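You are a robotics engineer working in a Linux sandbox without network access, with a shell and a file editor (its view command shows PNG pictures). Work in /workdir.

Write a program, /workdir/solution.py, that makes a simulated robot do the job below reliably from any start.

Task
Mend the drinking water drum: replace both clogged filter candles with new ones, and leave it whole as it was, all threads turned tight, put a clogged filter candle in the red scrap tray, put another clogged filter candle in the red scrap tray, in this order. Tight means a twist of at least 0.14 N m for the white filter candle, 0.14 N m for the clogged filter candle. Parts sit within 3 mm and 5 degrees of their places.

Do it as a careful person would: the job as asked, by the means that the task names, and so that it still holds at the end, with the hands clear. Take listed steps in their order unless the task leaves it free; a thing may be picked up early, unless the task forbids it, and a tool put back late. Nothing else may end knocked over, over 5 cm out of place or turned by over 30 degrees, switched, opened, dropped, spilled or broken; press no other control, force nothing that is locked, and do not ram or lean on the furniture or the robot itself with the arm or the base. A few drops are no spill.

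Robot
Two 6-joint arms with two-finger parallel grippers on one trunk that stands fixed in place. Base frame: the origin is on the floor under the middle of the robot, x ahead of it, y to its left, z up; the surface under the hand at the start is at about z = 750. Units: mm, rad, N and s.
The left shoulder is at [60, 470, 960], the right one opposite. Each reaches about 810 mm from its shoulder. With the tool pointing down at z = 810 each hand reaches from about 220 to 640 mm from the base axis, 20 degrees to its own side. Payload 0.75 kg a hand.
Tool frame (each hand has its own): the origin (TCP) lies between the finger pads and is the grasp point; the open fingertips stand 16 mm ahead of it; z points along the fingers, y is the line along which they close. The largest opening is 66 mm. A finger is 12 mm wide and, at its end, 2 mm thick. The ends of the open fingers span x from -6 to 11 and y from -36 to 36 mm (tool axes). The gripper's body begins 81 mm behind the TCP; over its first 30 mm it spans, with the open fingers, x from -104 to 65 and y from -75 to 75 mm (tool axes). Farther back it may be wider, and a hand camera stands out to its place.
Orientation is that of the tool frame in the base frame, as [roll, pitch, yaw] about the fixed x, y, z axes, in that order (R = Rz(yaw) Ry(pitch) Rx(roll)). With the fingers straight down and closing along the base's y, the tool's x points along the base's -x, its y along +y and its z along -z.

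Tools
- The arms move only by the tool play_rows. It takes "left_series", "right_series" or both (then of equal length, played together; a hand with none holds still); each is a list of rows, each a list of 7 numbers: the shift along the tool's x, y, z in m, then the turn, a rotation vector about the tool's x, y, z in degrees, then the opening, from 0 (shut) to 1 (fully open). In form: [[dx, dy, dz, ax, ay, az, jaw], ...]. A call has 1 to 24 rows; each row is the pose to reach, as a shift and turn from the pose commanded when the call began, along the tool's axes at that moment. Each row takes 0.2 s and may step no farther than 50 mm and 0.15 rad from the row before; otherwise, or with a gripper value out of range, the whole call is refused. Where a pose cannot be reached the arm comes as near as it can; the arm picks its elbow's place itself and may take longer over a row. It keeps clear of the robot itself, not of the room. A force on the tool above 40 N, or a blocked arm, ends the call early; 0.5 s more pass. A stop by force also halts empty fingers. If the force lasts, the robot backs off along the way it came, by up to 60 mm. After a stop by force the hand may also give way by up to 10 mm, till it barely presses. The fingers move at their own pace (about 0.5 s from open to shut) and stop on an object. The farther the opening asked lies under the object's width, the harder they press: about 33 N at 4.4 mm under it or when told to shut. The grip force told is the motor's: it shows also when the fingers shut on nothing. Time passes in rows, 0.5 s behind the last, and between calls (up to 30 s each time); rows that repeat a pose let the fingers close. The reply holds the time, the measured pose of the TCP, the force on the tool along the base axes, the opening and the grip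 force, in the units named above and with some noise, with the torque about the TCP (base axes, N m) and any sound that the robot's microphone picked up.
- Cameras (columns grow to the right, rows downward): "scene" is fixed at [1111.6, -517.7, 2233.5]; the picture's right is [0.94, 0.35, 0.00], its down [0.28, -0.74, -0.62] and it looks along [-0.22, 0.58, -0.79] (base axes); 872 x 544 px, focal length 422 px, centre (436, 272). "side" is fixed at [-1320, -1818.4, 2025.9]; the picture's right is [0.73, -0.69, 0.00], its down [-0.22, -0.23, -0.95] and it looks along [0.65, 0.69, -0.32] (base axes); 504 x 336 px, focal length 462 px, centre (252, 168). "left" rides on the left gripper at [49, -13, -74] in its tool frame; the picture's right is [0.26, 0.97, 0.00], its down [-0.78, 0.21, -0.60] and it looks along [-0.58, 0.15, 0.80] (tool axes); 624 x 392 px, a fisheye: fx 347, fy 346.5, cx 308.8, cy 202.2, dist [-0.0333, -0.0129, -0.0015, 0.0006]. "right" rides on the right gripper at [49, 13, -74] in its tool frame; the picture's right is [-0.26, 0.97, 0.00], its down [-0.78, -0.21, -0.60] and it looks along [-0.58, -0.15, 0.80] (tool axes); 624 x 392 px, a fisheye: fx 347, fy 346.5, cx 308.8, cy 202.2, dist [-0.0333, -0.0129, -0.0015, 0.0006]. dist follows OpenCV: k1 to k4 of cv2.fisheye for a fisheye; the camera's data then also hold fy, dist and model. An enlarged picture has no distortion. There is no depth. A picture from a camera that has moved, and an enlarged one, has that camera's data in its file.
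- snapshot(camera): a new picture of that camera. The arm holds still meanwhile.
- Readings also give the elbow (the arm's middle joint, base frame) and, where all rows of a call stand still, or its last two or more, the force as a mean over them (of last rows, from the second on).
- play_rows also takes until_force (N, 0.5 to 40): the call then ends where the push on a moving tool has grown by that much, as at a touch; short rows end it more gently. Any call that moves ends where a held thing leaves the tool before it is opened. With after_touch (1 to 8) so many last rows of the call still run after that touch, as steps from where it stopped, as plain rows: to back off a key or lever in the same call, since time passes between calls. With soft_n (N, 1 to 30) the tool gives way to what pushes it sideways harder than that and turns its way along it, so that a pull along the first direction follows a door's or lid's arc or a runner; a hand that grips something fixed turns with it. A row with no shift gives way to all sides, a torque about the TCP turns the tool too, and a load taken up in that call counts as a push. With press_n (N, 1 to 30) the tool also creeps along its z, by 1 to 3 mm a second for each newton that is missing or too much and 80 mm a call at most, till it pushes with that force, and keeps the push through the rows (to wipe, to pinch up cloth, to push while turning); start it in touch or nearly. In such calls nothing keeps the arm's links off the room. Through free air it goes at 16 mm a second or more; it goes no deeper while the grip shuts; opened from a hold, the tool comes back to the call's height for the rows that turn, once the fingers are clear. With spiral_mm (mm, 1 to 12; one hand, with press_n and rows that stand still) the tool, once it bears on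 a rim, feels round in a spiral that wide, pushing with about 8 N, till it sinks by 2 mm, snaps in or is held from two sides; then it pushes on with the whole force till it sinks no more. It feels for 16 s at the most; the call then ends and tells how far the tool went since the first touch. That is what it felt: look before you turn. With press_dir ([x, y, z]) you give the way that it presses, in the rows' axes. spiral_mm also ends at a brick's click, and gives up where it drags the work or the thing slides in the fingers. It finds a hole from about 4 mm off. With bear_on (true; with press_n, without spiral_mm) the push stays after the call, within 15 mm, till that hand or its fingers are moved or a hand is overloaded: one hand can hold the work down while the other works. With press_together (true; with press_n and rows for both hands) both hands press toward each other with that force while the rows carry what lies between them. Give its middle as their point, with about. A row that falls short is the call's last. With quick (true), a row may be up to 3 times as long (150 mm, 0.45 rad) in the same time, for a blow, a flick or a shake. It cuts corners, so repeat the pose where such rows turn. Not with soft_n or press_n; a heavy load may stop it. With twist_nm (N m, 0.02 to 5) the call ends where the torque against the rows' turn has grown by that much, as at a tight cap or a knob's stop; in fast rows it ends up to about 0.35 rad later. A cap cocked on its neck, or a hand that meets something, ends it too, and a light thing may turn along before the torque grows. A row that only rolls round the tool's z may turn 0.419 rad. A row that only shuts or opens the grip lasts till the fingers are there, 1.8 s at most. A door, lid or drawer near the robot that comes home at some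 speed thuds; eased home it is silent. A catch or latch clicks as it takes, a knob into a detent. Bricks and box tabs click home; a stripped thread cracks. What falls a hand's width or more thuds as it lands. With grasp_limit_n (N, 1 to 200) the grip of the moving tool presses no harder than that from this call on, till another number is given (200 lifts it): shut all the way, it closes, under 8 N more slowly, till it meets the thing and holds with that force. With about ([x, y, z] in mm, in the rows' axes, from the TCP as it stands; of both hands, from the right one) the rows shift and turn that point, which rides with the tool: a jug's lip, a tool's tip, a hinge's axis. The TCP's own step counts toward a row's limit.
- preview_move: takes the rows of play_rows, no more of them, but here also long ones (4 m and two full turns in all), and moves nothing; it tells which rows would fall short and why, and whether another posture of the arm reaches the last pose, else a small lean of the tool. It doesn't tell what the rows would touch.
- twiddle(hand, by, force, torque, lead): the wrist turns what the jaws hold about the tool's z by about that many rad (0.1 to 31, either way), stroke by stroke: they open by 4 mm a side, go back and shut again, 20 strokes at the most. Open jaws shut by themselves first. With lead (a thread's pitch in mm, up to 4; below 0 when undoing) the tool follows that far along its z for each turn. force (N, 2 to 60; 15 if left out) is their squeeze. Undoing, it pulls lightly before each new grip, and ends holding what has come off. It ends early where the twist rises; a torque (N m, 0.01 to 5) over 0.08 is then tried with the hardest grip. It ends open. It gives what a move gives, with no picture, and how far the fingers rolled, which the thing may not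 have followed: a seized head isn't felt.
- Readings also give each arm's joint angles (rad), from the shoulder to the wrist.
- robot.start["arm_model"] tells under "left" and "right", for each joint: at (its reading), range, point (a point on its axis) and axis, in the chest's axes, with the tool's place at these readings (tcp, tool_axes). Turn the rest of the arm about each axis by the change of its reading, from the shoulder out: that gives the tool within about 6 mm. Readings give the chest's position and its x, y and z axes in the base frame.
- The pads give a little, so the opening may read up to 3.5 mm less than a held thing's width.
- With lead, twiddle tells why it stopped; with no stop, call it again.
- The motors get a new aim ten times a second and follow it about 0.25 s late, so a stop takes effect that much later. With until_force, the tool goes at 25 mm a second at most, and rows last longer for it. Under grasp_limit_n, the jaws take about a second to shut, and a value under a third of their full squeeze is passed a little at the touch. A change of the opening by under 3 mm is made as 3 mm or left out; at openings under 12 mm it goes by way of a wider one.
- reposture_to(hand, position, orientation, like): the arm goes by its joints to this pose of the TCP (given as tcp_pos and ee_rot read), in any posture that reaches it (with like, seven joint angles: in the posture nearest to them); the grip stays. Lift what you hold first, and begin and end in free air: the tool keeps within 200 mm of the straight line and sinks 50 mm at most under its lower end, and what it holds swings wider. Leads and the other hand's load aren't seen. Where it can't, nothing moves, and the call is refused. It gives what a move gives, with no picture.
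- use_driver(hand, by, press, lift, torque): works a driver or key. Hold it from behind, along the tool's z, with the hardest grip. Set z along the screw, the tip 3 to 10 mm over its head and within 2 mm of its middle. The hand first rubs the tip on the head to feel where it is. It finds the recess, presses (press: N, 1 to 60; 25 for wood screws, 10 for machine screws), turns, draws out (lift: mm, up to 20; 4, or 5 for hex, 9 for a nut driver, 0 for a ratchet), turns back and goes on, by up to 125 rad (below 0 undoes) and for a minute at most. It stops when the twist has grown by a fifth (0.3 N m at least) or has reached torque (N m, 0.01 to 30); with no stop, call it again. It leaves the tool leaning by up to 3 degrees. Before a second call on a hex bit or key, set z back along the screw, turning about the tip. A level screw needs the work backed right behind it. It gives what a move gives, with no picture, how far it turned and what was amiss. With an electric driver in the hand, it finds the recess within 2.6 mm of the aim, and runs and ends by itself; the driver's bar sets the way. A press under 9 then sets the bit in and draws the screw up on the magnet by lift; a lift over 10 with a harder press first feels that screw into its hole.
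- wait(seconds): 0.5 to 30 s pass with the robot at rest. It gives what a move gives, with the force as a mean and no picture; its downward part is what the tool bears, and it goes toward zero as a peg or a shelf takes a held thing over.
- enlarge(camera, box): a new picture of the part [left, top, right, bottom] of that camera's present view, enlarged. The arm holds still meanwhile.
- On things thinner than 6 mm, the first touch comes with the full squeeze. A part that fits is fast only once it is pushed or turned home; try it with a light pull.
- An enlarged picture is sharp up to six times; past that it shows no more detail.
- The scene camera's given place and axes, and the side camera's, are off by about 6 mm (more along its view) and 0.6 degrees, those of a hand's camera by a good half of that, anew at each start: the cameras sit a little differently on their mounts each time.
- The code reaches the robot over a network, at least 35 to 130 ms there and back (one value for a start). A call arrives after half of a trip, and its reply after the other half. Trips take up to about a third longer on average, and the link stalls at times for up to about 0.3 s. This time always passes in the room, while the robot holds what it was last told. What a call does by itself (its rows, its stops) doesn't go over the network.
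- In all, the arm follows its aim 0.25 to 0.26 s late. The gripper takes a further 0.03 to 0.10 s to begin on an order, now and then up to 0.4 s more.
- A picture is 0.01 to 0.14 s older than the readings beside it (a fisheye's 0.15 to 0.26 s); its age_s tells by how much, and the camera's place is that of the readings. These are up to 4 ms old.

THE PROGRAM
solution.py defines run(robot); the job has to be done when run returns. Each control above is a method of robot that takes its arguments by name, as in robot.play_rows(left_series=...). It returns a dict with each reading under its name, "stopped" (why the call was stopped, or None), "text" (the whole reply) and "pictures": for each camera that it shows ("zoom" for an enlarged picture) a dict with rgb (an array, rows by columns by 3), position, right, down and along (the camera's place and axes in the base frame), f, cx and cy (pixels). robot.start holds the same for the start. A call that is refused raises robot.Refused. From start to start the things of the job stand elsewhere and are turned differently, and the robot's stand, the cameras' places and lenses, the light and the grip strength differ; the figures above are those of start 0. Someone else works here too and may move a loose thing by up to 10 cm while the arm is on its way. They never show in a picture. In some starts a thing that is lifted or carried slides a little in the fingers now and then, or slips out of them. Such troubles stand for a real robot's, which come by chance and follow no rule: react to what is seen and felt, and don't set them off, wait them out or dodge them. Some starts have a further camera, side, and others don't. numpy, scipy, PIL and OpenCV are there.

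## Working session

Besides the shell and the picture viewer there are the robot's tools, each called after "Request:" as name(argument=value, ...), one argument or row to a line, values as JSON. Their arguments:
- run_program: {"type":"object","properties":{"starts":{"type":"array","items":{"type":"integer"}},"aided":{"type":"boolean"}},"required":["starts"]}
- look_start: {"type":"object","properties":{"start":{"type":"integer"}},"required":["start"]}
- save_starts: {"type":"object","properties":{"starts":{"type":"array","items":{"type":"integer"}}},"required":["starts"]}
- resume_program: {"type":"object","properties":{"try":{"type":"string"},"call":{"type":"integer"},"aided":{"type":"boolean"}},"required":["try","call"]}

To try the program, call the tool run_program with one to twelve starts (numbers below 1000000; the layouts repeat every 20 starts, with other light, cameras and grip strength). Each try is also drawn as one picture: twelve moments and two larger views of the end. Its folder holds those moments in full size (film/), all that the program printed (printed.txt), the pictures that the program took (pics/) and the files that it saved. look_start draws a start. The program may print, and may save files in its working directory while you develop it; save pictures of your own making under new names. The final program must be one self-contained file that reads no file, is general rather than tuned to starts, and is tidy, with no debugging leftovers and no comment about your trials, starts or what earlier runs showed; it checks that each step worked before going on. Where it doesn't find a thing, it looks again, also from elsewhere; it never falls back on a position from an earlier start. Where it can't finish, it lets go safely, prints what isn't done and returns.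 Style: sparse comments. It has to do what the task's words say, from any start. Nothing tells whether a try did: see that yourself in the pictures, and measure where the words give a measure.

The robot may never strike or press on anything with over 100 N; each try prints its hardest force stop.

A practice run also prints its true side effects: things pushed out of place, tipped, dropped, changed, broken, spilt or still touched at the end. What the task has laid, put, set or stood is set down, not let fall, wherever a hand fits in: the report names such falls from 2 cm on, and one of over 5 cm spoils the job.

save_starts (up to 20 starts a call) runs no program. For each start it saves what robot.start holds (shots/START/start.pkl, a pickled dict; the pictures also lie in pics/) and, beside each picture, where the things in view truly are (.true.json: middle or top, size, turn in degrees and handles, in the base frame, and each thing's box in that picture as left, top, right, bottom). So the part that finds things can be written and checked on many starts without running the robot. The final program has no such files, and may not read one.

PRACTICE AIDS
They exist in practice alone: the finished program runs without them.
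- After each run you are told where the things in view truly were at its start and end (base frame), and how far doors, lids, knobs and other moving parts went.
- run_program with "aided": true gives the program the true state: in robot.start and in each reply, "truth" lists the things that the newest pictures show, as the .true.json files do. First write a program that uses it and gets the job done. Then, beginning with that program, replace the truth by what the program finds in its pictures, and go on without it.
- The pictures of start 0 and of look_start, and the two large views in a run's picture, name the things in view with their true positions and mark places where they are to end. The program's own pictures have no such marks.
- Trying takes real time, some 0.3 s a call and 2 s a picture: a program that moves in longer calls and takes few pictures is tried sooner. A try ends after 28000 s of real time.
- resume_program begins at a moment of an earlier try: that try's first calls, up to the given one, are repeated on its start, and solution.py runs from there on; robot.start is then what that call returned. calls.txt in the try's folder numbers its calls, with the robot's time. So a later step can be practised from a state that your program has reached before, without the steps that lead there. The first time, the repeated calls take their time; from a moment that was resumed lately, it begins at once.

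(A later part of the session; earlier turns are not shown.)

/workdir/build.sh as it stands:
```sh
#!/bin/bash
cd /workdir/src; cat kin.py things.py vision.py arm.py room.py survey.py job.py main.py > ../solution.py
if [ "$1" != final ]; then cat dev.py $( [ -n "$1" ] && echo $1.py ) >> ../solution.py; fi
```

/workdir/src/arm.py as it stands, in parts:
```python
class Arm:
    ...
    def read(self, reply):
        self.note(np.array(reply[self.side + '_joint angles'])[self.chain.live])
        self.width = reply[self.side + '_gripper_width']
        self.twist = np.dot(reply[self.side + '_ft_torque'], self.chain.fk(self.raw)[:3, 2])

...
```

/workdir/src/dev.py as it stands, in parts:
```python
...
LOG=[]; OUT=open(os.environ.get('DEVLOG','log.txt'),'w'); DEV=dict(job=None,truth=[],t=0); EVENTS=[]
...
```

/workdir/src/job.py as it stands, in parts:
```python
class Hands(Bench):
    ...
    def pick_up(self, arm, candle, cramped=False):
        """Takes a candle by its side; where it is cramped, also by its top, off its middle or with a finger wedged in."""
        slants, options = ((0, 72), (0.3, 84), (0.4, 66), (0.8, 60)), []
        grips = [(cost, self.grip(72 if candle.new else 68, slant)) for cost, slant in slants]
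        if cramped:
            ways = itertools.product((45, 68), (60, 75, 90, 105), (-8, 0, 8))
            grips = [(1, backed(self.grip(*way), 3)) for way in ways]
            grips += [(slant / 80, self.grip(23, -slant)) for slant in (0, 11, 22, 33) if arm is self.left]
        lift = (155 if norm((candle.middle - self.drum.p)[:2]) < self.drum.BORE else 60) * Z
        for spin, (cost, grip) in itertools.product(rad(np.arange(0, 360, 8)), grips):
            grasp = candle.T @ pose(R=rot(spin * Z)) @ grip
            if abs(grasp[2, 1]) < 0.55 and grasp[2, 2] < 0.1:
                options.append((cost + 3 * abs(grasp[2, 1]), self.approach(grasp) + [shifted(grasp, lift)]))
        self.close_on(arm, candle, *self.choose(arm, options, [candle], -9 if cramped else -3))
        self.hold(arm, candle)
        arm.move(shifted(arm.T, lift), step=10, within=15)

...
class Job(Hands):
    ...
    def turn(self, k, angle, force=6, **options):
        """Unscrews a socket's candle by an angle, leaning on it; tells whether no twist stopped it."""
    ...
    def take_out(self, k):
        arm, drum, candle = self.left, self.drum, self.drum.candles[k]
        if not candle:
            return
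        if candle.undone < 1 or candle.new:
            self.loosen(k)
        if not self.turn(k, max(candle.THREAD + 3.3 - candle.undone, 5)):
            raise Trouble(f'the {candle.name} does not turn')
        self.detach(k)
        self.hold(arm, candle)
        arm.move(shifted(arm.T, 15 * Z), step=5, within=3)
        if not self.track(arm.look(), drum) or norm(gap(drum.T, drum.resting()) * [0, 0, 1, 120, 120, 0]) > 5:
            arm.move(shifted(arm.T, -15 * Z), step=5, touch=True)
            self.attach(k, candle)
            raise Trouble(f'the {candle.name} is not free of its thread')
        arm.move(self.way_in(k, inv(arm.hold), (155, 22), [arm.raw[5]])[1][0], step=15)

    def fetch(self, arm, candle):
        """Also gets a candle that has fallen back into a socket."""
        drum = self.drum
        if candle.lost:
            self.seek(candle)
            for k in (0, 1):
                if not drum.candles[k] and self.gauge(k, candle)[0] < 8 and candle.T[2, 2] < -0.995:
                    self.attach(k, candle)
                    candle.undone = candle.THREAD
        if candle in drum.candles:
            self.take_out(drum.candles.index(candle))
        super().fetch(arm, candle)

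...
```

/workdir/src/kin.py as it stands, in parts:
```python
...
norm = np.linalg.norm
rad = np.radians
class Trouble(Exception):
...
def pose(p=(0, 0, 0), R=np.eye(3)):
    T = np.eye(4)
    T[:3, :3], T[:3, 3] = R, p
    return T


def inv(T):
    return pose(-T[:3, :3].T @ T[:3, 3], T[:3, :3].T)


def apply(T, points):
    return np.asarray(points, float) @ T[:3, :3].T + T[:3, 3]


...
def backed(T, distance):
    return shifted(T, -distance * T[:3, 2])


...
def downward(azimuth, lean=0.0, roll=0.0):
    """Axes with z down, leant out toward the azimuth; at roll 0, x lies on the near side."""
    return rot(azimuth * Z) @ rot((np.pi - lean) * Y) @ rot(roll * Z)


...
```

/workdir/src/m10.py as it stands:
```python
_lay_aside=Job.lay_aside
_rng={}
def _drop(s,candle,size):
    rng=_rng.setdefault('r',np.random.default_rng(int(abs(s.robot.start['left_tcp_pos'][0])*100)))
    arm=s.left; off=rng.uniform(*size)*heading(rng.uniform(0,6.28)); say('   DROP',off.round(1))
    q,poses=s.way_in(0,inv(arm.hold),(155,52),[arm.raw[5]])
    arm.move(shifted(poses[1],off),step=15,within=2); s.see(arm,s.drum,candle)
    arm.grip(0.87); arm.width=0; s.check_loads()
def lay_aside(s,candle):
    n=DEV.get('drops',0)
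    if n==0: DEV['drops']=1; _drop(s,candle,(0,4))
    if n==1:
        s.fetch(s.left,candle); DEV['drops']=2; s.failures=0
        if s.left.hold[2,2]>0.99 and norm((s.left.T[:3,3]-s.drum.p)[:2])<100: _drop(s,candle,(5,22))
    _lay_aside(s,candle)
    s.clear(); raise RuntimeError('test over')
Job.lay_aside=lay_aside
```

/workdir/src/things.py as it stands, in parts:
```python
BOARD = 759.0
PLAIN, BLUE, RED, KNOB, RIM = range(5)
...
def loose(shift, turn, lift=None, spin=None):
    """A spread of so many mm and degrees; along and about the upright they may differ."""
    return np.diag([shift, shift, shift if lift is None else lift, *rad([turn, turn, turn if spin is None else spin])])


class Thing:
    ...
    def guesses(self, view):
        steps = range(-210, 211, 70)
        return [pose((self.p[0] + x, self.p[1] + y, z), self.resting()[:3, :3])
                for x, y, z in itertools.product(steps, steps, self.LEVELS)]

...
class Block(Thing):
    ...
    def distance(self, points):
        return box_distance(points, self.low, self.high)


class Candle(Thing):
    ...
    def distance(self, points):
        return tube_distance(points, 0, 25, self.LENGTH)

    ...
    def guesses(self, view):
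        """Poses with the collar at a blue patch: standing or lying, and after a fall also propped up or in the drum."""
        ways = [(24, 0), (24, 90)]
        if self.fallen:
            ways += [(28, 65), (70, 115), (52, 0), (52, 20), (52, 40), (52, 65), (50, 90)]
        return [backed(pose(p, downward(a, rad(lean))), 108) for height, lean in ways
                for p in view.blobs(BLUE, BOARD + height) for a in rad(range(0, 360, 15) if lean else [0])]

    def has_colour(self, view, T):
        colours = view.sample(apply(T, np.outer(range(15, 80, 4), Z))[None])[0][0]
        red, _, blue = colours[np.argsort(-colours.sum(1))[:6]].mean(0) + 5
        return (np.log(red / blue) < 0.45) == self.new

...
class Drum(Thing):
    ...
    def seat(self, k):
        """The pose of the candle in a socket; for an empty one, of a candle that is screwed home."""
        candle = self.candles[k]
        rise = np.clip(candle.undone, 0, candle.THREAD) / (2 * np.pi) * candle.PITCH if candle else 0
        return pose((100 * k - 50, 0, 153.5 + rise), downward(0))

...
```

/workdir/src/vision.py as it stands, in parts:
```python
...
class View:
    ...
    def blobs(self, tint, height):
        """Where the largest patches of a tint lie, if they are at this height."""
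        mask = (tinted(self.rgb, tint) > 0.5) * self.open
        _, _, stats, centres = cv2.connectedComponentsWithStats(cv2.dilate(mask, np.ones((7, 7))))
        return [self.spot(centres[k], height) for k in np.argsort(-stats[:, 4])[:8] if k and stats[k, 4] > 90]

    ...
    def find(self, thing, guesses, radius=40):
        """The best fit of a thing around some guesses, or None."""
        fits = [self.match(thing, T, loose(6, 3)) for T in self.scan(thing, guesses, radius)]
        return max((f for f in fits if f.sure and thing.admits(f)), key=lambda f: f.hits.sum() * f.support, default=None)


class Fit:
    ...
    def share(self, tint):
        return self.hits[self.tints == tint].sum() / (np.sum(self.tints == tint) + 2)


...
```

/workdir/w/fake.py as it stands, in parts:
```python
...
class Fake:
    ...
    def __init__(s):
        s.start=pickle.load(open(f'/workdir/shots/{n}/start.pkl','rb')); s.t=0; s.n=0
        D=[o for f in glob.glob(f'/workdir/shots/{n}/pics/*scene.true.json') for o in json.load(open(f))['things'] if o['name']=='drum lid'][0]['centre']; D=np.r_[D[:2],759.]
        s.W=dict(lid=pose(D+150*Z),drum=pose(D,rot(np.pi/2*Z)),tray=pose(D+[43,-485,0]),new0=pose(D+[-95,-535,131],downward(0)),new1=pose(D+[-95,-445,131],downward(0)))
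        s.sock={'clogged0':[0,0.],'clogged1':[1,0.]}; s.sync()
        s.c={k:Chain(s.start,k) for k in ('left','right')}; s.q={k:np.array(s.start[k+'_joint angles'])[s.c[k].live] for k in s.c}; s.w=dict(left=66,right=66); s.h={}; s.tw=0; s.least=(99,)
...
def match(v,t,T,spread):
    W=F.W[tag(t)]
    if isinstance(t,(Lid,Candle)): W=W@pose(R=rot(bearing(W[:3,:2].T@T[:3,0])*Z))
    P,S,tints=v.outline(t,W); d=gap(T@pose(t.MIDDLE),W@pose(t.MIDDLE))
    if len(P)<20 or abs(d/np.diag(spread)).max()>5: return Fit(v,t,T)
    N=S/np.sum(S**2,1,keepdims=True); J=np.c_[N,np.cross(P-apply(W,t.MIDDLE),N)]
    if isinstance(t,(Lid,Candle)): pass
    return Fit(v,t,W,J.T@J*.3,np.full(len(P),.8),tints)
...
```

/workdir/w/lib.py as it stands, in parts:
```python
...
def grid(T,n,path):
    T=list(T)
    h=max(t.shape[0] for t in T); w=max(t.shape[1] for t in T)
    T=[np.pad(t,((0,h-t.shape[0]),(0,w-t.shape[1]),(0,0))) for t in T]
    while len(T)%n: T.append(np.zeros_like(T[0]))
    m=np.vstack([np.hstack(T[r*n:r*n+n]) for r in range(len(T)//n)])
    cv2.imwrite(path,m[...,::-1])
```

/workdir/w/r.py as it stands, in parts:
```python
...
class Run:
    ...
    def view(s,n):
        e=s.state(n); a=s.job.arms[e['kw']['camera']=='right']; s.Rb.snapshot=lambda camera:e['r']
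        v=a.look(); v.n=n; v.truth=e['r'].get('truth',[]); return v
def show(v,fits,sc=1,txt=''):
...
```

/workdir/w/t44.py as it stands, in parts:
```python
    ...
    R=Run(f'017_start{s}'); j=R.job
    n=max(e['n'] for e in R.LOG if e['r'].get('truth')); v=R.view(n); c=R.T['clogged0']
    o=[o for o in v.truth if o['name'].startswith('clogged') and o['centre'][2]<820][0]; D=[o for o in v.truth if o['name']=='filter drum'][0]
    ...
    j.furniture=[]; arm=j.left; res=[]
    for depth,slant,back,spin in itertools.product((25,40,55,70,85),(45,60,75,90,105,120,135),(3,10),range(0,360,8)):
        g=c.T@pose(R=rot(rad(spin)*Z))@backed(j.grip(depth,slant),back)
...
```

View /workdir/w/o.png

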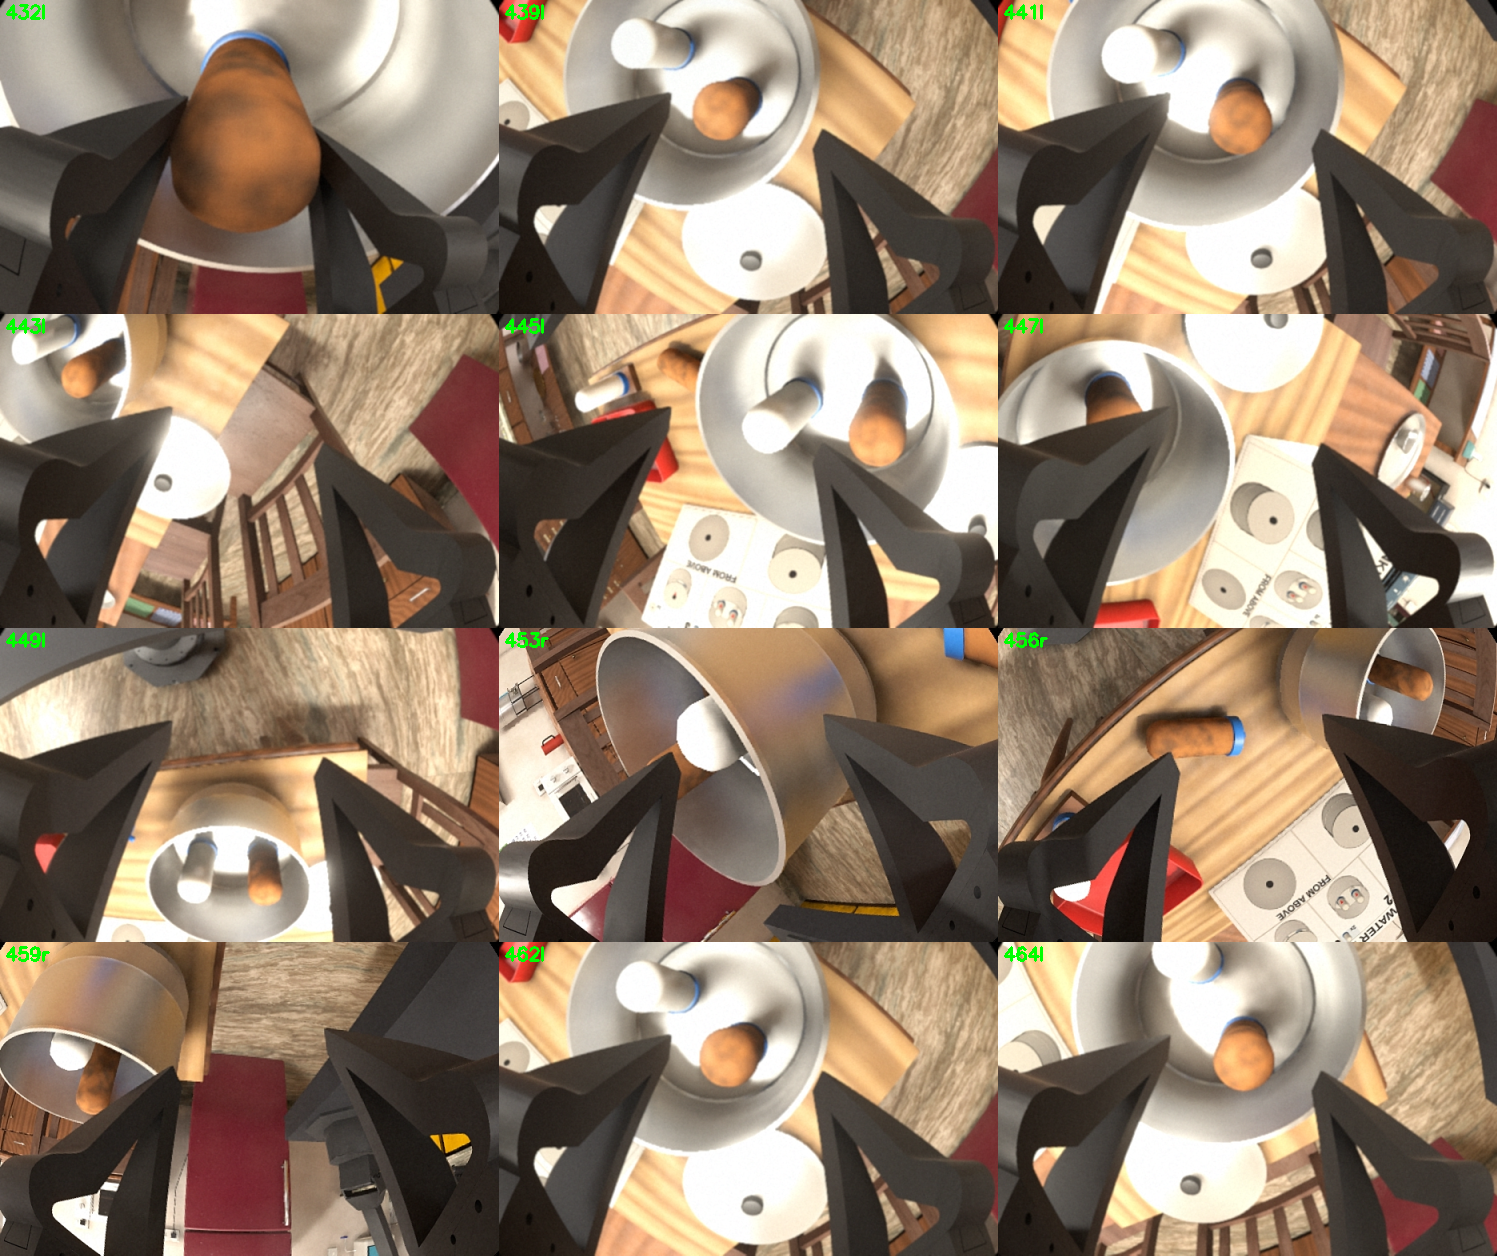

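```bash
cd /workdir/w && sed -i "s/if e\['r'\].get('truth'))/if e['name']=='snapshot')/" t44.py && python t44.py; python - <<'EOF'
from r import *
ims=[]
for s in (0,5,10,11,12,19):
    R=Run(f'017_start{s}'); n=max(e['n'] for e in R.LOG if e['name']=='snapshot'); v=R.view(n)
    ims.append(show(v,[],1,f' s{s}'))
grid(ims,3,'o.png')
EOF
```

```text
0 [35. 14. 46.] [-0.72 -0.69 -0.  ] [(np.float64(-11.5), 25, 90, 3, 8), (np.float64(-11.8), 25, 90, 10, 8), (np.float64(-13.9), 25, 45, 10, 16), (np.float64(-14.4), 25, 45, 10, 24), (np.float64(-15.9), 25, 45, 10, 8), (np.float64(-17.2), 25, 45, 10, -8), (np.float64(-17.3), 25, 45, 10, 0)]
5 [40.  9. 47.] [-0.74 -0.68 -0.  ] [(np.float64(-12.0), 25, 90, 10, 8), (np.float64(-13.6), 25, 90, 3, 8), (np.float64(-15.2), 25, 45, 10, 24), (np.float64(-15.9), 70, 105, 10, -8), (np.float64(-17.2), 85, 90, 10, -8), (np.float64(-17.4), 25, 45, 10, 16), (np.float64(-17.5), 25, 45, 3, 24)]
10 [42. 16. 47.] [-0.52 -0.86 -0.  ] [(np.float64(-15.0), 25, 45, 10, 16), (np.float64(-15.5), 70, 105, 10, 0), (np.float64(-15.9), 25, 45, 10, 8), (np.float64(-16.2), 25, 45, 10, 24), (np.float64(-17.2), 70, 105, 3, 0), (np.float64(-17.3), 70, 105, 10, 8), (np.float64(-18.8), 25, 90, 10, 8)]
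11 [-35.  11.  45.] [ 0.45 -0.89 -0.  ] [(np.float64(-9.3), 85, 90, 10, -8), (np.float64(-9.3), 85, 90, 3, -8), (np.float64(-12.0), 85, 90, 10, 0), (np.float64(-12.1), 85, 90, 3, 0), (np.float64(-12.1), 85, 90, 3, -16), (np.float64(-12.3), 85, 90, 10, -16), (np.float64(-13.8), 70, 105, 3, -16)]
12 [-41.  20.  46.] [ 0.35 -0.94  0.  ] [(np.float64(-11.1), 70, 105, 10, -16), (np.float64(-12.1), 70, 105, 10, -8), (np.float64(-12.8), 70, 105, 10, 0), (np.float64(-13.2), 70, 105, 3, 0), (np.float64(-13.3), 70, 105, 3, -16), (np.float64(-13.5), 70, 105, 3, -24), (np.float64(-13.9), 70, 105, 3, -8)]
19 [-46.   4.  47.] [ 0.66 -0.75  0.  ] [(np.float64(-13.2), 25, 90, 10, -16), (np.float64(-13.3), 70, 105, 10, 0), (np.float64(-13.3), 25, 90, 3, -16), (np.float64(-14.3), 70, 105, 3, 0), (np.float64(-17.2), 25, 90, 10, -8), (np.float64(-17.2), 25, 45, 10, -24), (np.float64(-17.8), 25, 45, 10, 32)]
```

View /workdir/w/o.png

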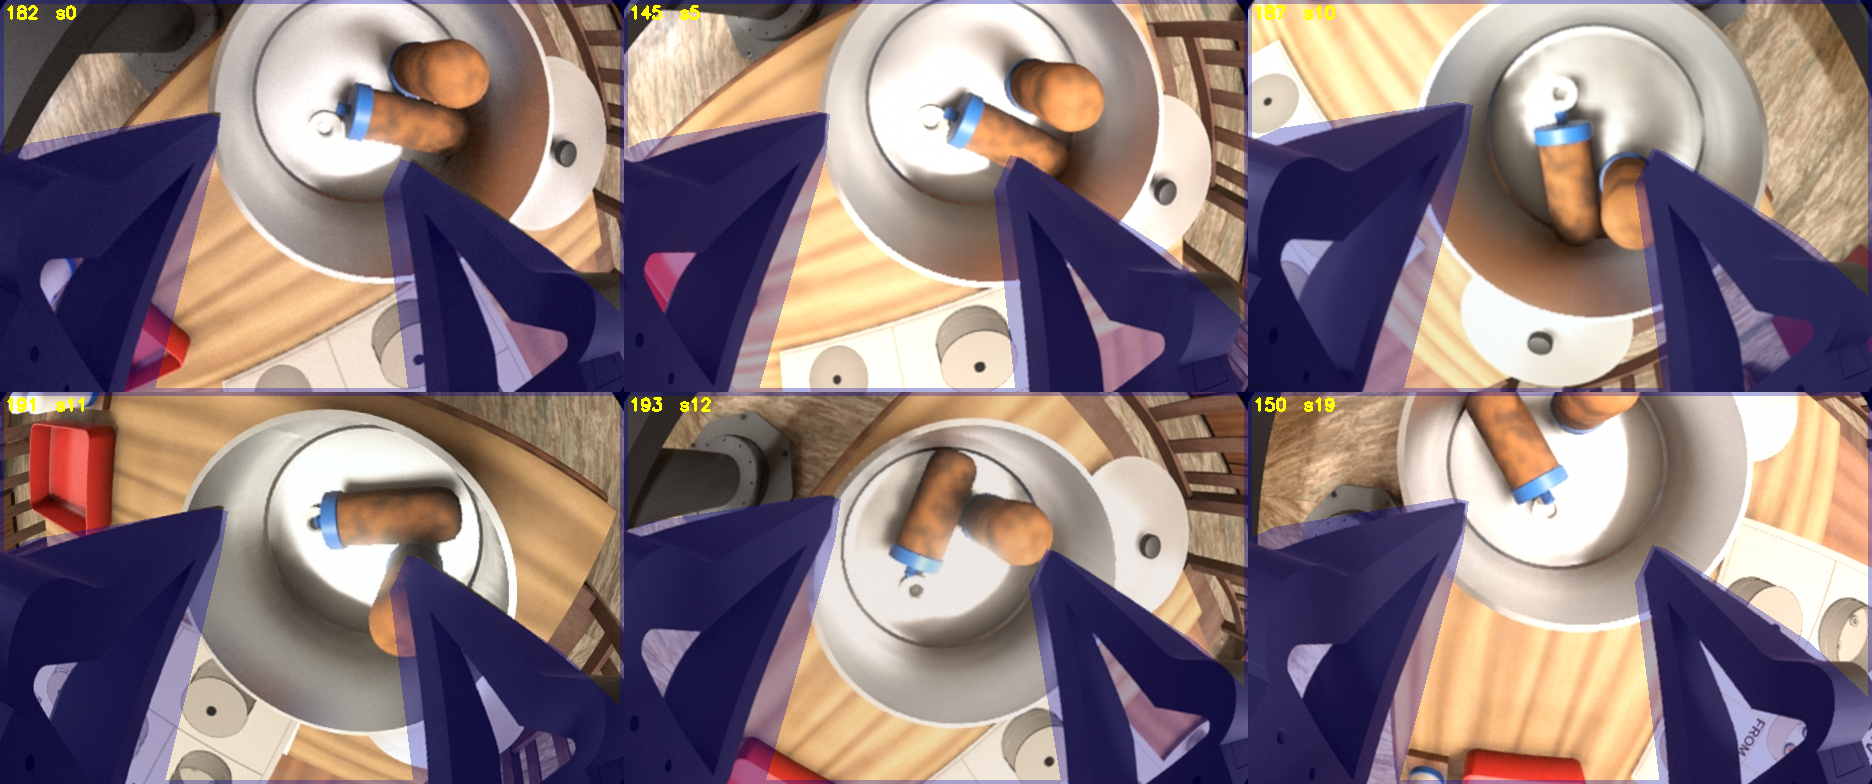

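```bash
cd /workdir/w && sed -i 's/(25,40,55,70,85),(45,60,75,90,105,120,135),(3,10)/(78,85,92,108),(80,90,97,105,112,120,128),(3,10)/; s/res\[:7\]/[tuple(map(float,r)) for r in res[:5]]/' t44.py && python t44.py
```

```text
0 [35. 14. 46.] [-0.72 -0.69 -0.  ] [(-10.6, 92.0, 97.0, 10.0, 0.0), (-11.5, 92.0, 97.0, 3.0, 0.0), (-11.7, 92.0, 97.0, 10.0, 8.0), (-12.3, 108.0, 90.0, 10.0, 8.0), (-13.3, 108.0, 90.0, 3.0, 8.0)]
5 [40.  9. 47.] [-0.74 -0.68 -0.  ] [(-10.8, 108.0, 90.0, 10.0, 8.0), (-10.8, 108.0, 90.0, 3.0, 8.0), (-10.8, 92.0, 97.0, 10.0, 0.0), (-11.3, 85.0, 97.0, 10.0, -8.0), (-11.8, 92.0, 97.0, 3.0, 0.0)]
10 [42. 16. 47.] [-0.52 -0.86 -0.  ] [(-9.7, 85.0, 97.0, 10.0, 0.0), (-10.5, 85.0, 97.0, 3.0, 0.0), (-11.2, 85.0, 97.0, 10.0, 8.0), (-11.7, 92.0, 97.0, 3.0, 0.0), (-12.0, 92.0, 97.0, 10.0, 0.0)]
11 [-35.  11.  45.] [ 0.45 -0.89 -0.  ] [(-4.9, 108.0, 80.0, 3.0, -8.0), (-5.1, 92.0, 90.0, 3.0, -16.0), (-5.2, 92.0, 90.0, 10.0, -8.0), (-5.3, 92.0, 90.0, 10.0, -16.0), (-5.3, 92.0, 90.0, 3.0, -8.0)]
12 [-41.  20.  46.] [ 0.35 -0.94  0.  ] [(-5.1, 85.0, 97.0, 10.0, -16.0), (-6.0, 85.0, 97.0, 10.0, -8.0), (-6.4, 85.0, 97.0, 3.0, -16.0), (-6.8, 85.0, 97.0, 3.0, -8.0), (-7.7, 92.0, 90.0, 3.0, -8.0)]
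19 [-46.   4.  47.] [ 0.66 -0.75  0.  ] [(-10.1, 92.0, 97.0, 10.0, -16.0), (-11.5, 92.0, 97.0, 3.0, -8.0), (-11.7, 92.0, 97.0, 10.0, -8.0), (-11.7, 92.0, 97.0, 3.0, -16.0), (-12.3, 85.0, 97.0, 10.0, 0.0)]
```

```bash
cd /workdir && python - <<'EOF'
def sub(f,a,b):
    s=open(f).read(); assert s.count(a)==1,(f,a,s.count(a)); open(f,'w').write(s.replace(a,b))
T='src/things.py'; J='src/job.py'
sub(T,'''        return [backed(pose(p, downward(a, rad(lean))), 108) for height, lean in ways
                for p in view.blobs(BLUE, BOARD + height) for a in rad(range(0, 360, 15) if lean else [0])]
''','''        drums = [t for t in view.others if isinstance(t, Drum) and not t.lost]
        spots = [(p, lean) for height, lean in ways for p in view.blobs(BLUE, BOARD + height)
                 if all(drum.distance(apply(inv(drum.T), [p]))[0] > 8 for drum in drums)]
        return [backed(pose(p, downward(a, rad(lean))), 108) for p, lean in spots
                for a in rad(range(0, 360, 15) if lean else [0])]
''')
sub(J,'''            ways = itertools.product((45, 68), (60, 75, 90, 105), (-8, 0, 8))
''','''            ways = itertools.product((45, 68, 87), (60, 75, 90, 97, 105), (-8, 0, 8))
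''')
sub(J,"-9 if cramped else -3","-11 if cramped else -3")
sub(J,'''        if not self.turn(k, max(candle.THREAD + 3.3 - candle.undone, 5)):
            raise Trouble(f'the {candle.name} does not turn')
''','''        if not self.turn(k, max(candle.THREAD + 1 - candle.undone, 0)):
            raise Trouble(f'the {candle.name} does not turn')
        self.turn(k, 2.3, step=0.15, twist_nm=0.25)
''')
sub(J,'''                    candle.undone = candle.THREAD
        if candle in drum''','''                    candle.undone = candle.THREAD + 1
        if candle in drum''')
EOF
cd w; cat > t45.py <<'EOF'
from r import *
for name in ['016_start22']+[f'017_start{s}' for s in (0,1,2,5,6,7,10,11,12,19)]:
    R=Run(name); j=R.job; c=R.T['clogged1' if name[:3]=='016' else 'clogged0']; c.fallen=True
    for e in R.EV:
        if e['kind']=='find' and e['tag'].startswith('clogged') and R.LOG[e['n']-1]['kw'].get('camera')=='left':
            v=R.view(e['n']); c.lost=True; t0=time.time(); f=v.find(c,c.guesses(v)); dt=time.time()-t0
            os_=[o for o in v.truth if o['name'].startswith('clogged') and o['centre'][2]!=849 and o['centre'][2]>790]
            if not os_: continue
            o=os_[0]; out=''
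            if o['centre'][2]>850:
                g=v.match(c,j.drum.T@j.drum.seat(int(name[:3]=='016'))@pose(-7*Z),loose(6,3)); out=f'| true: sup {g.support:.2f} n {len(g.hits)} blue {g.share(BLUE):.2f}/{(g.tints==BLUE).sum()} col {c.has_colour(v,g.T)} blob {min([norm(p-apply(g.T,108*Z)) for p in v.blobs(BLUE,BOARD+52)]+[999]):.0f}'
            print(name,e['n'],f'{dt:.1f}s',f and (round(f.support,2),(apply(f.T,63.5*Z)-o['centre']).round()),o['centre'][2],out)
EOF
python t45.py
```

```text
016_start22 439 0.3s None 856.0 | true: sup 0.53 n 70 blue 0.25/33 col True blob 79
016_start22 441 0.2s None 856.0 | true: sup 0.52 n 74 blue 0.21/34 col True blob 80
016_start22 443 1.4s None 856.0 | true: sup 0.52 n 59 blue 0.13/25 col True blob 77
016_start22 445 5.8s None 856.0 | true: sup 0.49 n 79 blue 0.15/38 col True blob 79
016_start22 447 5.5s None 856.0 | true: sup 0.44 n 49 blue 0.39/38 col True blob 23
016_start22 449 0.2s None 856.0 | true: sup 0.48 n 54 blue 0.19/24 col True blob 999
016_start22 462 5.5s None 856.0 | true: sup 0.53 n 70 blue 0.28/32 col True blob 24
016_start22 464 5.5s (np.float32(0.63), array([-3., -5., -1.])) 856.0 | true: sup 0.65 n 72 blue 0.51/34 col True blob 24
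017_start0 154 5.4s (np.float32(0.7), array([1., 2., 0.])) 856.0 | true: sup 0.71 n 70 blue 0.54/32 col True blob 24
017_start0 182 5.2s (np.float32(0.62), array([ 4., 10., -1.])) 806.0 
017_start1 154 0.1s None 856.0 | true: sup 0.51 n 80 blue 0.14/38 col True blob 999
017_start1 156 0.1s None 856.0 | true: sup 0.50 n 84 blue 0.12/39 col True blob 999
017_start1 158 2.0s (np.float32(0.68), array([ 1., -3., -1.])) 856.0 | true: sup 0.66 n 57 blue 0.49/26 col True blob 21
017_start2 145 0.1s None 856.0 | true: sup 0.51 n 82 blue 0.17/38 col True blob 999
017_start2 148 2.7s (np.float32(0.59), array([-6., -1., -1.])) 856.0 | true: sup 0.59 n 71 blue 0.30/33 col True blob 23
017_start5 145 2.5s (np.float32(0.55), array([-7.,  2., -3.])) 806.0 
017_start6 157 2.5s None 856.0 | true: sup 0.51 n 71 blue 0.22/33 col True blob 77
017_start6 159 2.6s None 856.0 | true: sup 0.50 n 84 blue 0.12/39 col True blob 363
017_start6 161 2.0s (np.float32(0.64), array([ 0.,  5., -2.])) 856.0 | true: sup 0.64 n 59 blue 0.44/29 col True blob 24
017_start7 142 2.7s (np.float32(0.58), array([-1.,  7., -0.])) 856.0 | true: sup 0.58 n 73 blue 0.38/34 col True blob 24
017_start10 163 4.5s (np.float32(0.65), array([ 2., -4., -0.])) 856.0 | true: sup 0.65 n 82 blue 0.42/38 col True blob 23
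017_start10 187 3.4s (np.float32(0.59), array([  6.,   3., -11.])) 806.0 
017_start11 157 0.1s None 856.0 | true: sup 0.53 n 84 blue 0.17/39 col True blob 999
017_start11 160 0.2s None 856.0 | true: sup 0.58 n 70 blue 0.29/32 col True blob 79
017_start11 162 0.1s None 856.0 | true: sup 0.54 n 47 blue 0.40/30 col True blob 999
017_start11 164 9.4s (np.float32(0.63), array([-1.,  2.,  1.])) 856.0 | true: sup 0.62 n 75 blue 0.44/34 col True blob 24
017_start11 191 4.6s (np.float32(0.68), array([-1.,  1.,  1.])) 806.0 
017_start12 149 0.1s None 856.0 | true: sup 0.50 n 70 blue 0.14/32 col True blob 999
017_start12 151 2.4s None 856.0 | true: sup 0.51 n 84 blue 0.12/39 col True blob 354
017_start12 153 2.0s (np.float32(0.65), array([4., 2., 1.])) 856.0 | true: sup 0.64 n 61 blue 0.47/28 col True blob 20
017_start12 178 2.7s (np.float32(0.62), array([-2.,  5., -0.])) 806.0 
017_start12 193 3.3s (np.float32(0.62), array([-3.,  2., -1.])) 806.0 
017_start19 150 7.1s (np.float32(0.8), array([ 8., -6., -1.])) 806.0 
```

```bash
cd /workdir && sed -i 's/_drop(s,candle,(0,4))/_drop(s,candle,(0,2))/' src/m10.py && ./build.sh m10 && python -c "import ast;ast.parse(open('solution.py').read())"
```

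```text
(no output)
```

Request:
run_program(
  starts=[0,1,2,5,6,7,10,11,12,19],
  aided=true,
)

```text
start 0: the program ran to its end; ended at 509 s after 226 calls; force stops 2, the hardest at 45 N; side effects: wf old1 was dropped, not set down; clogged filter candle was let fall 5 cm into its place; picture: runs/018_start0/film.png
truly, at the start (base frame, mm): drum lid middle [430.0, 250.0, 930.0], turned -90.0 degrees; white filter candle middle [335.0, -195.0, 826.0], turned -90.0 degrees; white filter candle middle [335.0, -285.0, 826.0], turned -90.0 degrees; scrap top [473.0, -235.0, 763.0], turned -90.0 degrees; filter drum middle [430.0, 250.0, 838.0], turned -90.0 degrees; red scrap tray middle [473.0, -235.0, 786.0], turned -90.0 degrees; filter board middle [565.0, 50.0, 762.0], turned -90.0 degrees
truly, at the end (base frame, mm): drum lid middle [607.0, 427.0, 780.0], turned -90.0 degrees; white filter candle middle [335.0, -195.0, 826.0], turned -90.0 degrees; white filter candle middle [335.0, -285.0, 826.0], turned -90.0 degrees; clogged filter candle middle [398.0, 303.0, 849.0], turned -73.0 degrees; clogged filter candle middle [367.0, 263.0, 806.0], turned -140.0 degrees; scrap top [473.0, -235.0, 763.0], turned -90.0 degrees
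Trouble: the clogged candle slipped out of the left hand.
Trouble: the clogged candle is not free of its thread.
Trouble: the clogged candle slipped out of the left hand.
Trouble: the left arm was stopped.
Trouble: the left arm was stopped.
Not done: lay it aside; screw a new candle tight into the far socket; unscrew the near clogged candle; lay it aside; screw a new candle tight into the near socket; put the lid back; put a clogged candle in the tray; put the other one in the tray; take the hands clear

start 1: the program ran to its end; ended at 440 s after 188 calls; force stops 3, the hardest at 40 N; side effects: wf drum was pushed out of place; wf old1 is still touched; wf old0 does not stay where it was left; picture: runs/018_start1/film.png
truly, at the start (base frame, mm): drum lid middle [430.0, 150.0, 930.0], turned -90.0 degrees; white filter candle middle [335.0, -295.0, 826.0], turned -90.0 degrees; white filter candle middle [335.0, -385.0, 826.0], turned -90.0 degrees; scrap top [473.0, -335.0, 763.0], turned -90.0 degrees; red scrap tray middle [473.0, -335.0, 786.0], turned -90.0 degrees; filter drum middle [430.0, 150.0, 838.0], turned -90.0 degrees; filter board middle [565.0, -50.0, 762.0], turned -90.0 degrees
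truly, at the end (base frame, mm): drum lid middle [621.0, 315.0, 780.0], turned -91.0 degrees; white filter candle middle [335.0, -295.0, 826.0], turned -90.0 degrees; white filter candle middle [335.0, -385.0, 826.0], turned -90.0 degrees; clogged filter candle middle [369.0, 141.0, 944.0], turned -39.0 degrees; clogged filter candle middle [438.0, 85.0, 991.0], turned 89.0 degrees; scrap top [473.0, -335.0, 763.0], turned -90.0 degrees; filter drum middle [408.0, 110.0, 955.0], turned -39.0 degrees; filter board middle [565.0, -50.0, 762.0], turned -90.0 degrees; filter leaflet middle [746.0, -56.0, 892.0], turned -90.0 degrees
Trouble: the clogged candle slipped out of the left hand.
Trouble: the left arm was stopped.
Trouble: the left hand has no free way.
Trouble: the left hand has no free way.
Trouble: the left hand has no free way.
Trouble: the left hand has no free way.
Trouble: the left hand has no free way.
Trouble: the left hand has no free way.
Trouble: the left hand has no free way.
e 1583, in attempt
    step(*arguments)
    ~~~~^^^^^^^^^^^^
  File "solution.py", line 1690, in logged
    if DEV['troubles']>DEV.get('most',9): raise RuntimeError('too many troubles')
                                          ^^^^^^^^^^^^^^^^^^^^^^^^^^^^^^^^^^^^^^^
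RuntimeError: too many troubles

start 2: the program ran to its end; ended at 457 s after 205 calls; force stops 1, the hardest at 40 N; side effects: wf drum was pushed out of place; wf old1 was dropped, not set down; clogged filter candle was let fall 7 cm into its place; picture: runs/018_start2/film.png
truly, at the start (base frame, mm): drum lid middle [530.0, 250.0, 930.0], turned -90.0 degrees; white filter candle middle [435.0, -195.0, 826.0], turned -90.0 degrees; white filter candle middle [435.0, -285.0, 826.0], turned -90.0 degrees; scrap top [573.0, -235.0, 763.0], turned -90.0 degrees; filter drum middle [530.0, 250.0, 838.0], turned -90.0 degrees; red scrap tray middle [573.0, -235.0, 786.0], turned -90.0 degrees
truly, at the end (base frame, mm): drum lid middle [719.0, 444.0, 780.0], turned -87.0 degrees; white filter candle middle [435.0, -195.0, 826.0], turned -90.0 degrees; white filter candle middle [435.0, -285.0, 826.0], turned -90.0 degrees; clogged filter candle middle [575.0, 347.0, 849.0], turned -108.0 degrees; clogged filter candle middle [605.0, 304.0, 805.0], turned -44.0 degrees; scrap top [573.0, -235.0, 763.0], turned -90.0 degrees
Trouble: the clogged candle slipped out of the left hand.
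Trouble: the clogged candle slipped out of the left hand.
Trouble: the left arm was stopped.
Trouble: neither hand can take the clogged candle.
Trouble: neither hand can take the clogged candle.
Not done: lay it aside; screw a new candle tight into the far socket; unscrew the near clogged candle; lay it aside; screw a new candle tight into the near socket; put the lid back; put a clogged candle in the tray; put the other one in the tray; take the hands clear

start 5: the program ran to its end; ended at 514 s after 223 calls; force stops 3, the hardest at 46 N; side effects: none; picture: runs/018_start5/film.png
truly, at the start (base frame, mm): drum lid middle [480.0, 350.0, 930.0], turned -90.0 degrees; white filter candle middle [385.0, -95.0, 826.0], turned -90.0 degrees; white filter candle middle [385.0, -185.0, 826.0], turned -90.0 degrees; scrap top [523.0, -135.0, 763.0], turned -90.0 degrees; red scrap tray middle [523.0, -135.0, 786.0], turned -90.0 degrees; filter drum middle [480.0, 350.0, 838.0], turned -90.0 degrees
truly, at the end (base frame, mm): drum lid middle [651.0, 529.0, 780.0], turned -91.0 degrees; white filter candle middle [385.0, -95.0, 826.0], turned -90.0 degrees; white filter candle middle [385.0, -185.0, 826.0], turned -90.0 degrees; clogged filter candle middle [456.0, 422.0, 849.0], turned -85.0 degrees; clogged filter candle middle [426.0, 381.0, 806.0], turned 45.0 degrees; scrap top [523.0, -135.0, 763.0], turned -90.0 degrees
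Trouble: the clogged candle slipped out of the left hand.
Trouble: the clogged candle slipped out of the left hand.
Trouble: the left arm was stopped.
Trouble: the left arm was stopped.
Trouble: the left arm was stopped.
Not done: lay it aside; screw a new candle tight into the far socket; unscrew the near clogged candle; lay it aside; screw a new candle tight into the near socket; put the lid back; put a clogged candle in the tray; put the other one in the tray; take the hands clear

start 6: the program ran to its end; ended at 515 s after 222 calls; force stops 0; side effects: none; picture: runs/018_start6/film.png
truly, at the start (base frame, mm): drum lid middle [430.0, 200.0, 930.0], turned -90.0 degrees; white filter candle middle [335.0, -245.0, 826.0], turned -90.0 degrees; white filter candle middle [335.0, -335.0, 826.0], turned -90.0 degrees; scrap top [473.0, -285.0, 763.0], turned -90.0 degrees; filter drum middle [430.0, 200.0, 838.0], turned -90.0 degrees; filter board middle [565.0, 0.0, 762.0], turned -90.0 degrees; red scrap tray middle [473.0, -285.0, 786.0], turned -90.0 degrees
truly, at the end (base frame, mm): drum lid middle [603.0, 383.0, 780.0], turned -91.0 degrees; white filter candle middle [335.0, -245.0, 826.0], turned -90.0 degrees; white filter candle middle [335.0, -335.0, 826.0], turned -90.0 degrees; clogged filter candle middle [419.0, 260.0, 849.0], turned -93.0 degrees; clogged filter candle middle [405.0, 15.0, 783.0], turned 163.0 degrees; scrap top [473.0, -285.0, 763.0], turned -90.0 degrees
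Trouble: the clogged candle slipped out of the left hand.
Trouble: the clogged candle slipped out of the left hand.
83, in attempt
    step(*arguments)
    ~~~~^^^^^^^^^^^^
  File "solution.py", line 1687, in logged
    try: step(*a)
         ~~~~^^^^
  File "solution.py", line 1718, in lay_aside
    s.clear(); raise RuntimeError('test over')
               ^^^^^^^^^^^^^^^^^^^^^^^^^^^^^^^
RuntimeError: test over

start 7: the program ran to its end; ended at 533 s after 210 calls; force stops 4, the hardest at 41 N; side effects: none; picture: runs/018_start7/film.png
truly, at the start (base frame, mm): drum lid middle [430.0, 350.0, 930.0], turned -90.0 degrees; white filter candle middle [335.0, -95.0, 826.0], turned -90.0 degrees; white filter candle middle [335.0, -185.0, 826.0], turned -90.0 degrees; scrap top [473.0, -135.0, 763.0], turned -90.0 degrees; red scrap tray middle [473.0, -135.0, 786.0], turned -90.0 degrees; filter drum middle [430.0, 350.0, 838.0], turned -90.0 degrees
truly, at the end (base frame, mm): drum lid middle [611.0, 535.0, 780.0], turned -90.0 degrees; white filter candle middle [335.0, -95.0, 826.0], turned -90.0 degrees; white filter candle middle [335.0, -185.0, 826.0], turned -90.0 degrees; clogged filter candle middle [469.0, 434.0, 849.0], turned -105.0 degrees; clogged filter candle middle [495.0, 389.0, 805.0], turned -54.0 degrees; scrap top [473.0, -135.0, 763.0], turned -90.0 degrees
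Trouble: the clogged candle slipped out of the left hand.
Trouble: the left arm was stopped.
Trouble: the left arm was stopped.
Trouble: the left arm was stopped.
Trouble: the left arm was stopped.
Not done: lay it aside; screw a new candle tight into the far socket; unscrew the near clogged candle; lay it aside; screw a new candle tight into the near socket; put the lid back; put a clogged candle in the tray; put the other one in the tray; take the hands clear

start 10: the program ran to its end; ended at 613 s after 255 calls; force stops 2, the hardest at 40 N; side effects: wf drum was pushed out of place; wf old1 was dropped, not set down; clogged filter candle was let fall 7 cm into its place; picture: runs/018_start10/film.png
truly, at the start (base frame, mm): drum lid middle [530.0, 150.0, 930.0], turned -90.0 degrees; white filter candle middle [435.0, -295.0, 826.0], turned -90.0 degrees; white filter candle middle [435.0, -385.0, 826.0], turned -90.0 degrees; scrap top [573.0, -335.0, 763.0], turned -90.0 degrees
truly, at the end (base frame, mm): drum lid middle [708.0, 334.0, 780.0], turned -90.0 degrees; white filter candle middle [435.0, -295.0, 826.0], turned -90.0 degrees; white filter candle middle [435.0, -385.0, 826.0], turned -90.0 degrees; clogged filter candle middle [534.0, 272.0, 849.0], turned -104.0 degrees; clogged filter candle middle [567.0, 232.0, 805.0], turned 141.0 degrees; scrap top [573.0, -335.0, 763.0], turned -90.0 degrees
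Trouble: the clogged candle slipped out of the left hand.
Trouble: the clogged candle slipped out of the left hand.
Trouble: the left arm was stopped.
Trouble: the left arm was stopped.
Trouble: neither hand can take the clogged candle.
Not done: lay it aside; screw a new candle tight into the far socket; unscrew the near clogged candle; lay it aside; screw a new candle tight into the near socket; put the lid back; put a clogged candle in the tray; put the other one in the tray; take the hands clear

start 11: the program ran to its end; ended at 523 s after 245 calls; force stops 7, the hardest at 40 N; side effects: wf drum was pushed out of place; wf old1 is still touched; wf old1 does not stay where it was left; clogged filter candle was let fall 4 cm into its place; picture: runs/018_start11/film.png
truly, at the start (base frame, mm): drum lid middle [480.0, 200.0, 930.0], turned -90.0 degrees; white filter candle middle [385.0, -245.0, 826.0], turned -90.0 degrees; white filter candle middle [385.0, -335.0, 826.0], turned -90.0 degrees; scrap top [523.0, -285.0, 763.0], turned -90.0 degrees; filter drum middle [480.0, 200.0, 838.0], turned -90.0 degrees; red scrap tray middle [523.0, -285.0, 786.0], turned -90.0 degrees; filter board middle [615.0, 0.0, 762.0], turned -90.0 degrees
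truly, at the end (base frame, mm): drum lid middle [654.0, 382.0, 780.0], turned -90.0 degrees; white filter candle middle [385.0, -245.0, 826.0], turned -90.0 degrees; white filter candle middle [385.0, -335.0, 826.0], turned -90.0 degrees; clogged filter candle middle [391.0, 197.0, 877.0], turned -16.0 degrees; clogged filter candle middle [476.0, 173.0, 925.0], turned 108.0 degrees; scrap top [523.0, -285.0, 763.0], turned -90.0 degrees; filter drum middle [439.0, 184.0, 888.0], turned -16.0 degrees; filter board middle [615.0, 0.0, 762.0], turned -90.0 degrees; filter leaflet middle [796.0, -6.0, 892.0], turned -90.0 degrees
Trouble: the clogged candle slipped out of the left hand.
Trouble: the clogged candle is not free of its thread.
Trouble: the clogged candle is not free of its thread.
Trouble: the left arm was stopped.
Trouble: the left arm was stopped.
Trouble: the left arm was stopped.
Trouble: the left arm was stopped.
Trouble: the left arm was stopped.
Trouble: the left arm was stopped.
e 1583, in attempt
    step(*arguments)
    ~~~~^^^^^^^^^^^^
  File "solution.py", line 1690, in logged
    if DEV['troubles']>DEV.get('most',9): raise RuntimeError('too many troubles')
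                                          ^^^^^^^^^^^^^^^^^^^^^^^^^^^^^^^^^^^^^^^
RuntimeError: too many troubles

start 12: the program ran to its end; ended at 445 s after 208 calls; force stops 9, the hardest at 40 N; side effects: wf drum was pushed out of place; wf old1 is still touched; wf drum does not stay where it was left; wf old1 does not stay where it was left; wf old0 does not stay where it was left; picture: runs/018_start12/film.png
truly, at the start (base frame, mm): drum lid middle [530.0, 300.0, 930.0], turned -90.0 degrees; white filter candle middle [435.0, -145.0, 826.0], turned -90.0 degrees; white filter candle middle [435.0, -235.0, 826.0], turned -90.0 degrees; scrap top [573.0, -185.0, 763.0], turned -90.0 degrees; red scrap tray middle [573.0, -185.0, 786.0], turned -90.0 degrees
truly, at the end (base frame, mm): drum lid middle [706.0, 485.0, 780.0], turned -92.0 degrees; white filter candle middle [435.0, -145.0, 826.0], turned -90.0 degrees; white filter candle middle [435.0, -235.0, 826.0], turned -90.0 degrees; clogged filter candle middle [498.0, 330.0, 945.0], turned -83.0 degrees; clogged filter candle middle [510.0, 232.0, 962.0], turned 99.0 degrees; scrap top [573.0, -185.0, 763.0], turned -90.0 degrees; filter drum middle [505.0, 280.0, 940.0], turned -83.0 degrees; filter board middle [665.0, 100.0, 762.0], turned -90.0 degrees; filter leaflet middle [846.0, 94.0, 892.0], turned -90.0 degrees
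Trouble: the clogged candle slipped out of the left hand.
Trouble: the left arm was stopped.
Trouble: the left arm was stopped.
Trouble: the left arm was stopped.
Trouble: the left arm was stopped.
Trouble: the left arm was stopped.
Trouble: the left arm was stopped.
Trouble: the left arm was stopped.
Trouble: the left arm was stopped.
e 1583, in attempt
    step(*arguments)
    ~~~~^^^^^^^^^^^^
  File "solution.py", line 1690, in logged
    if DEV['troubles']>DEV.get('most',9): raise RuntimeError('too many troubles')
                                          ^^^^^^^^^^^^^^^^^^^^^^^^^^^^^^^^^^^^^^^
RuntimeError: too many troubles

start 19: the program ran to its end; ended at 490 s after 205 calls; force stops 10, the hardest at 40 N; side effects: wf drum was pushed out of place; wf old1 is still touched; wf old1 does not stay where it was left; wf old0 does not stay where it was left; picture: runs/018_start19/film.png
truly, at the start (base frame, mm): drum lid middle [530.0, 350.0, 930.0], turned -90.0 degrees; white filter candle middle [435.0, -95.0, 826.0], turned -90.0 degrees; white filter candle middle [435.0, -185.0, 826.0], turned -90.0 degrees; scrap top [573.0, -135.0, 763.0], turned -90.0 degrees; red scrap tray middle [573.0, -135.0, 786.0], turned -90.0 degrees
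truly, at the end (base frame, mm): drum lid middle [722.0, 508.0, 780.0], turned -91.0 degrees; white filter candle middle [435.0, -95.0, 826.0], turned -90.0 degrees; white filter candle middle [435.0, -185.0, 826.0], turned -90.0 degrees; clogged filter candle middle [527.0, 367.0, 966.0], turned -92.0 degrees; clogged filter candle middle [523.0, 268.0, 983.0], turned 92.0 degrees; scrap top [573.0, -135.0, 763.0], turned -90.0 degrees; filter drum middle [525.0, 316.0, 961.0], turned -92.0 degrees; filter board middle [665.0, 150.0, 762.0], turned -90.0 degrees; filter leaflet middle [846.0, 144.0, 892.0], turned -90.0 degrees
Trouble: the clogged candle slipped out of the left hand.
Trouble: the left arm was stopped.
Trouble: the drum was not seen at its place.
Trouble: the left arm was stopped.
Trouble: the left arm was stopped.
Trouble: the left arm was stopped.
Trouble: the left arm was stopped.
Trouble: the left arm was stopped.
Trouble: the left arm was stopped.
e 1583, in attempt
    step(*arguments)
    ~~~~^^^^^^^^^^^^
  File "solution.py", line 1690, in logged
    if DEV['troubles']>DEV.get('most',9): raise RuntimeError('too many troubles')
                                          ^^^^^^^^^^^^^^^^^^^^^^^^^^^^^^^^^^^^^^^
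RuntimeError: too many troubles
```

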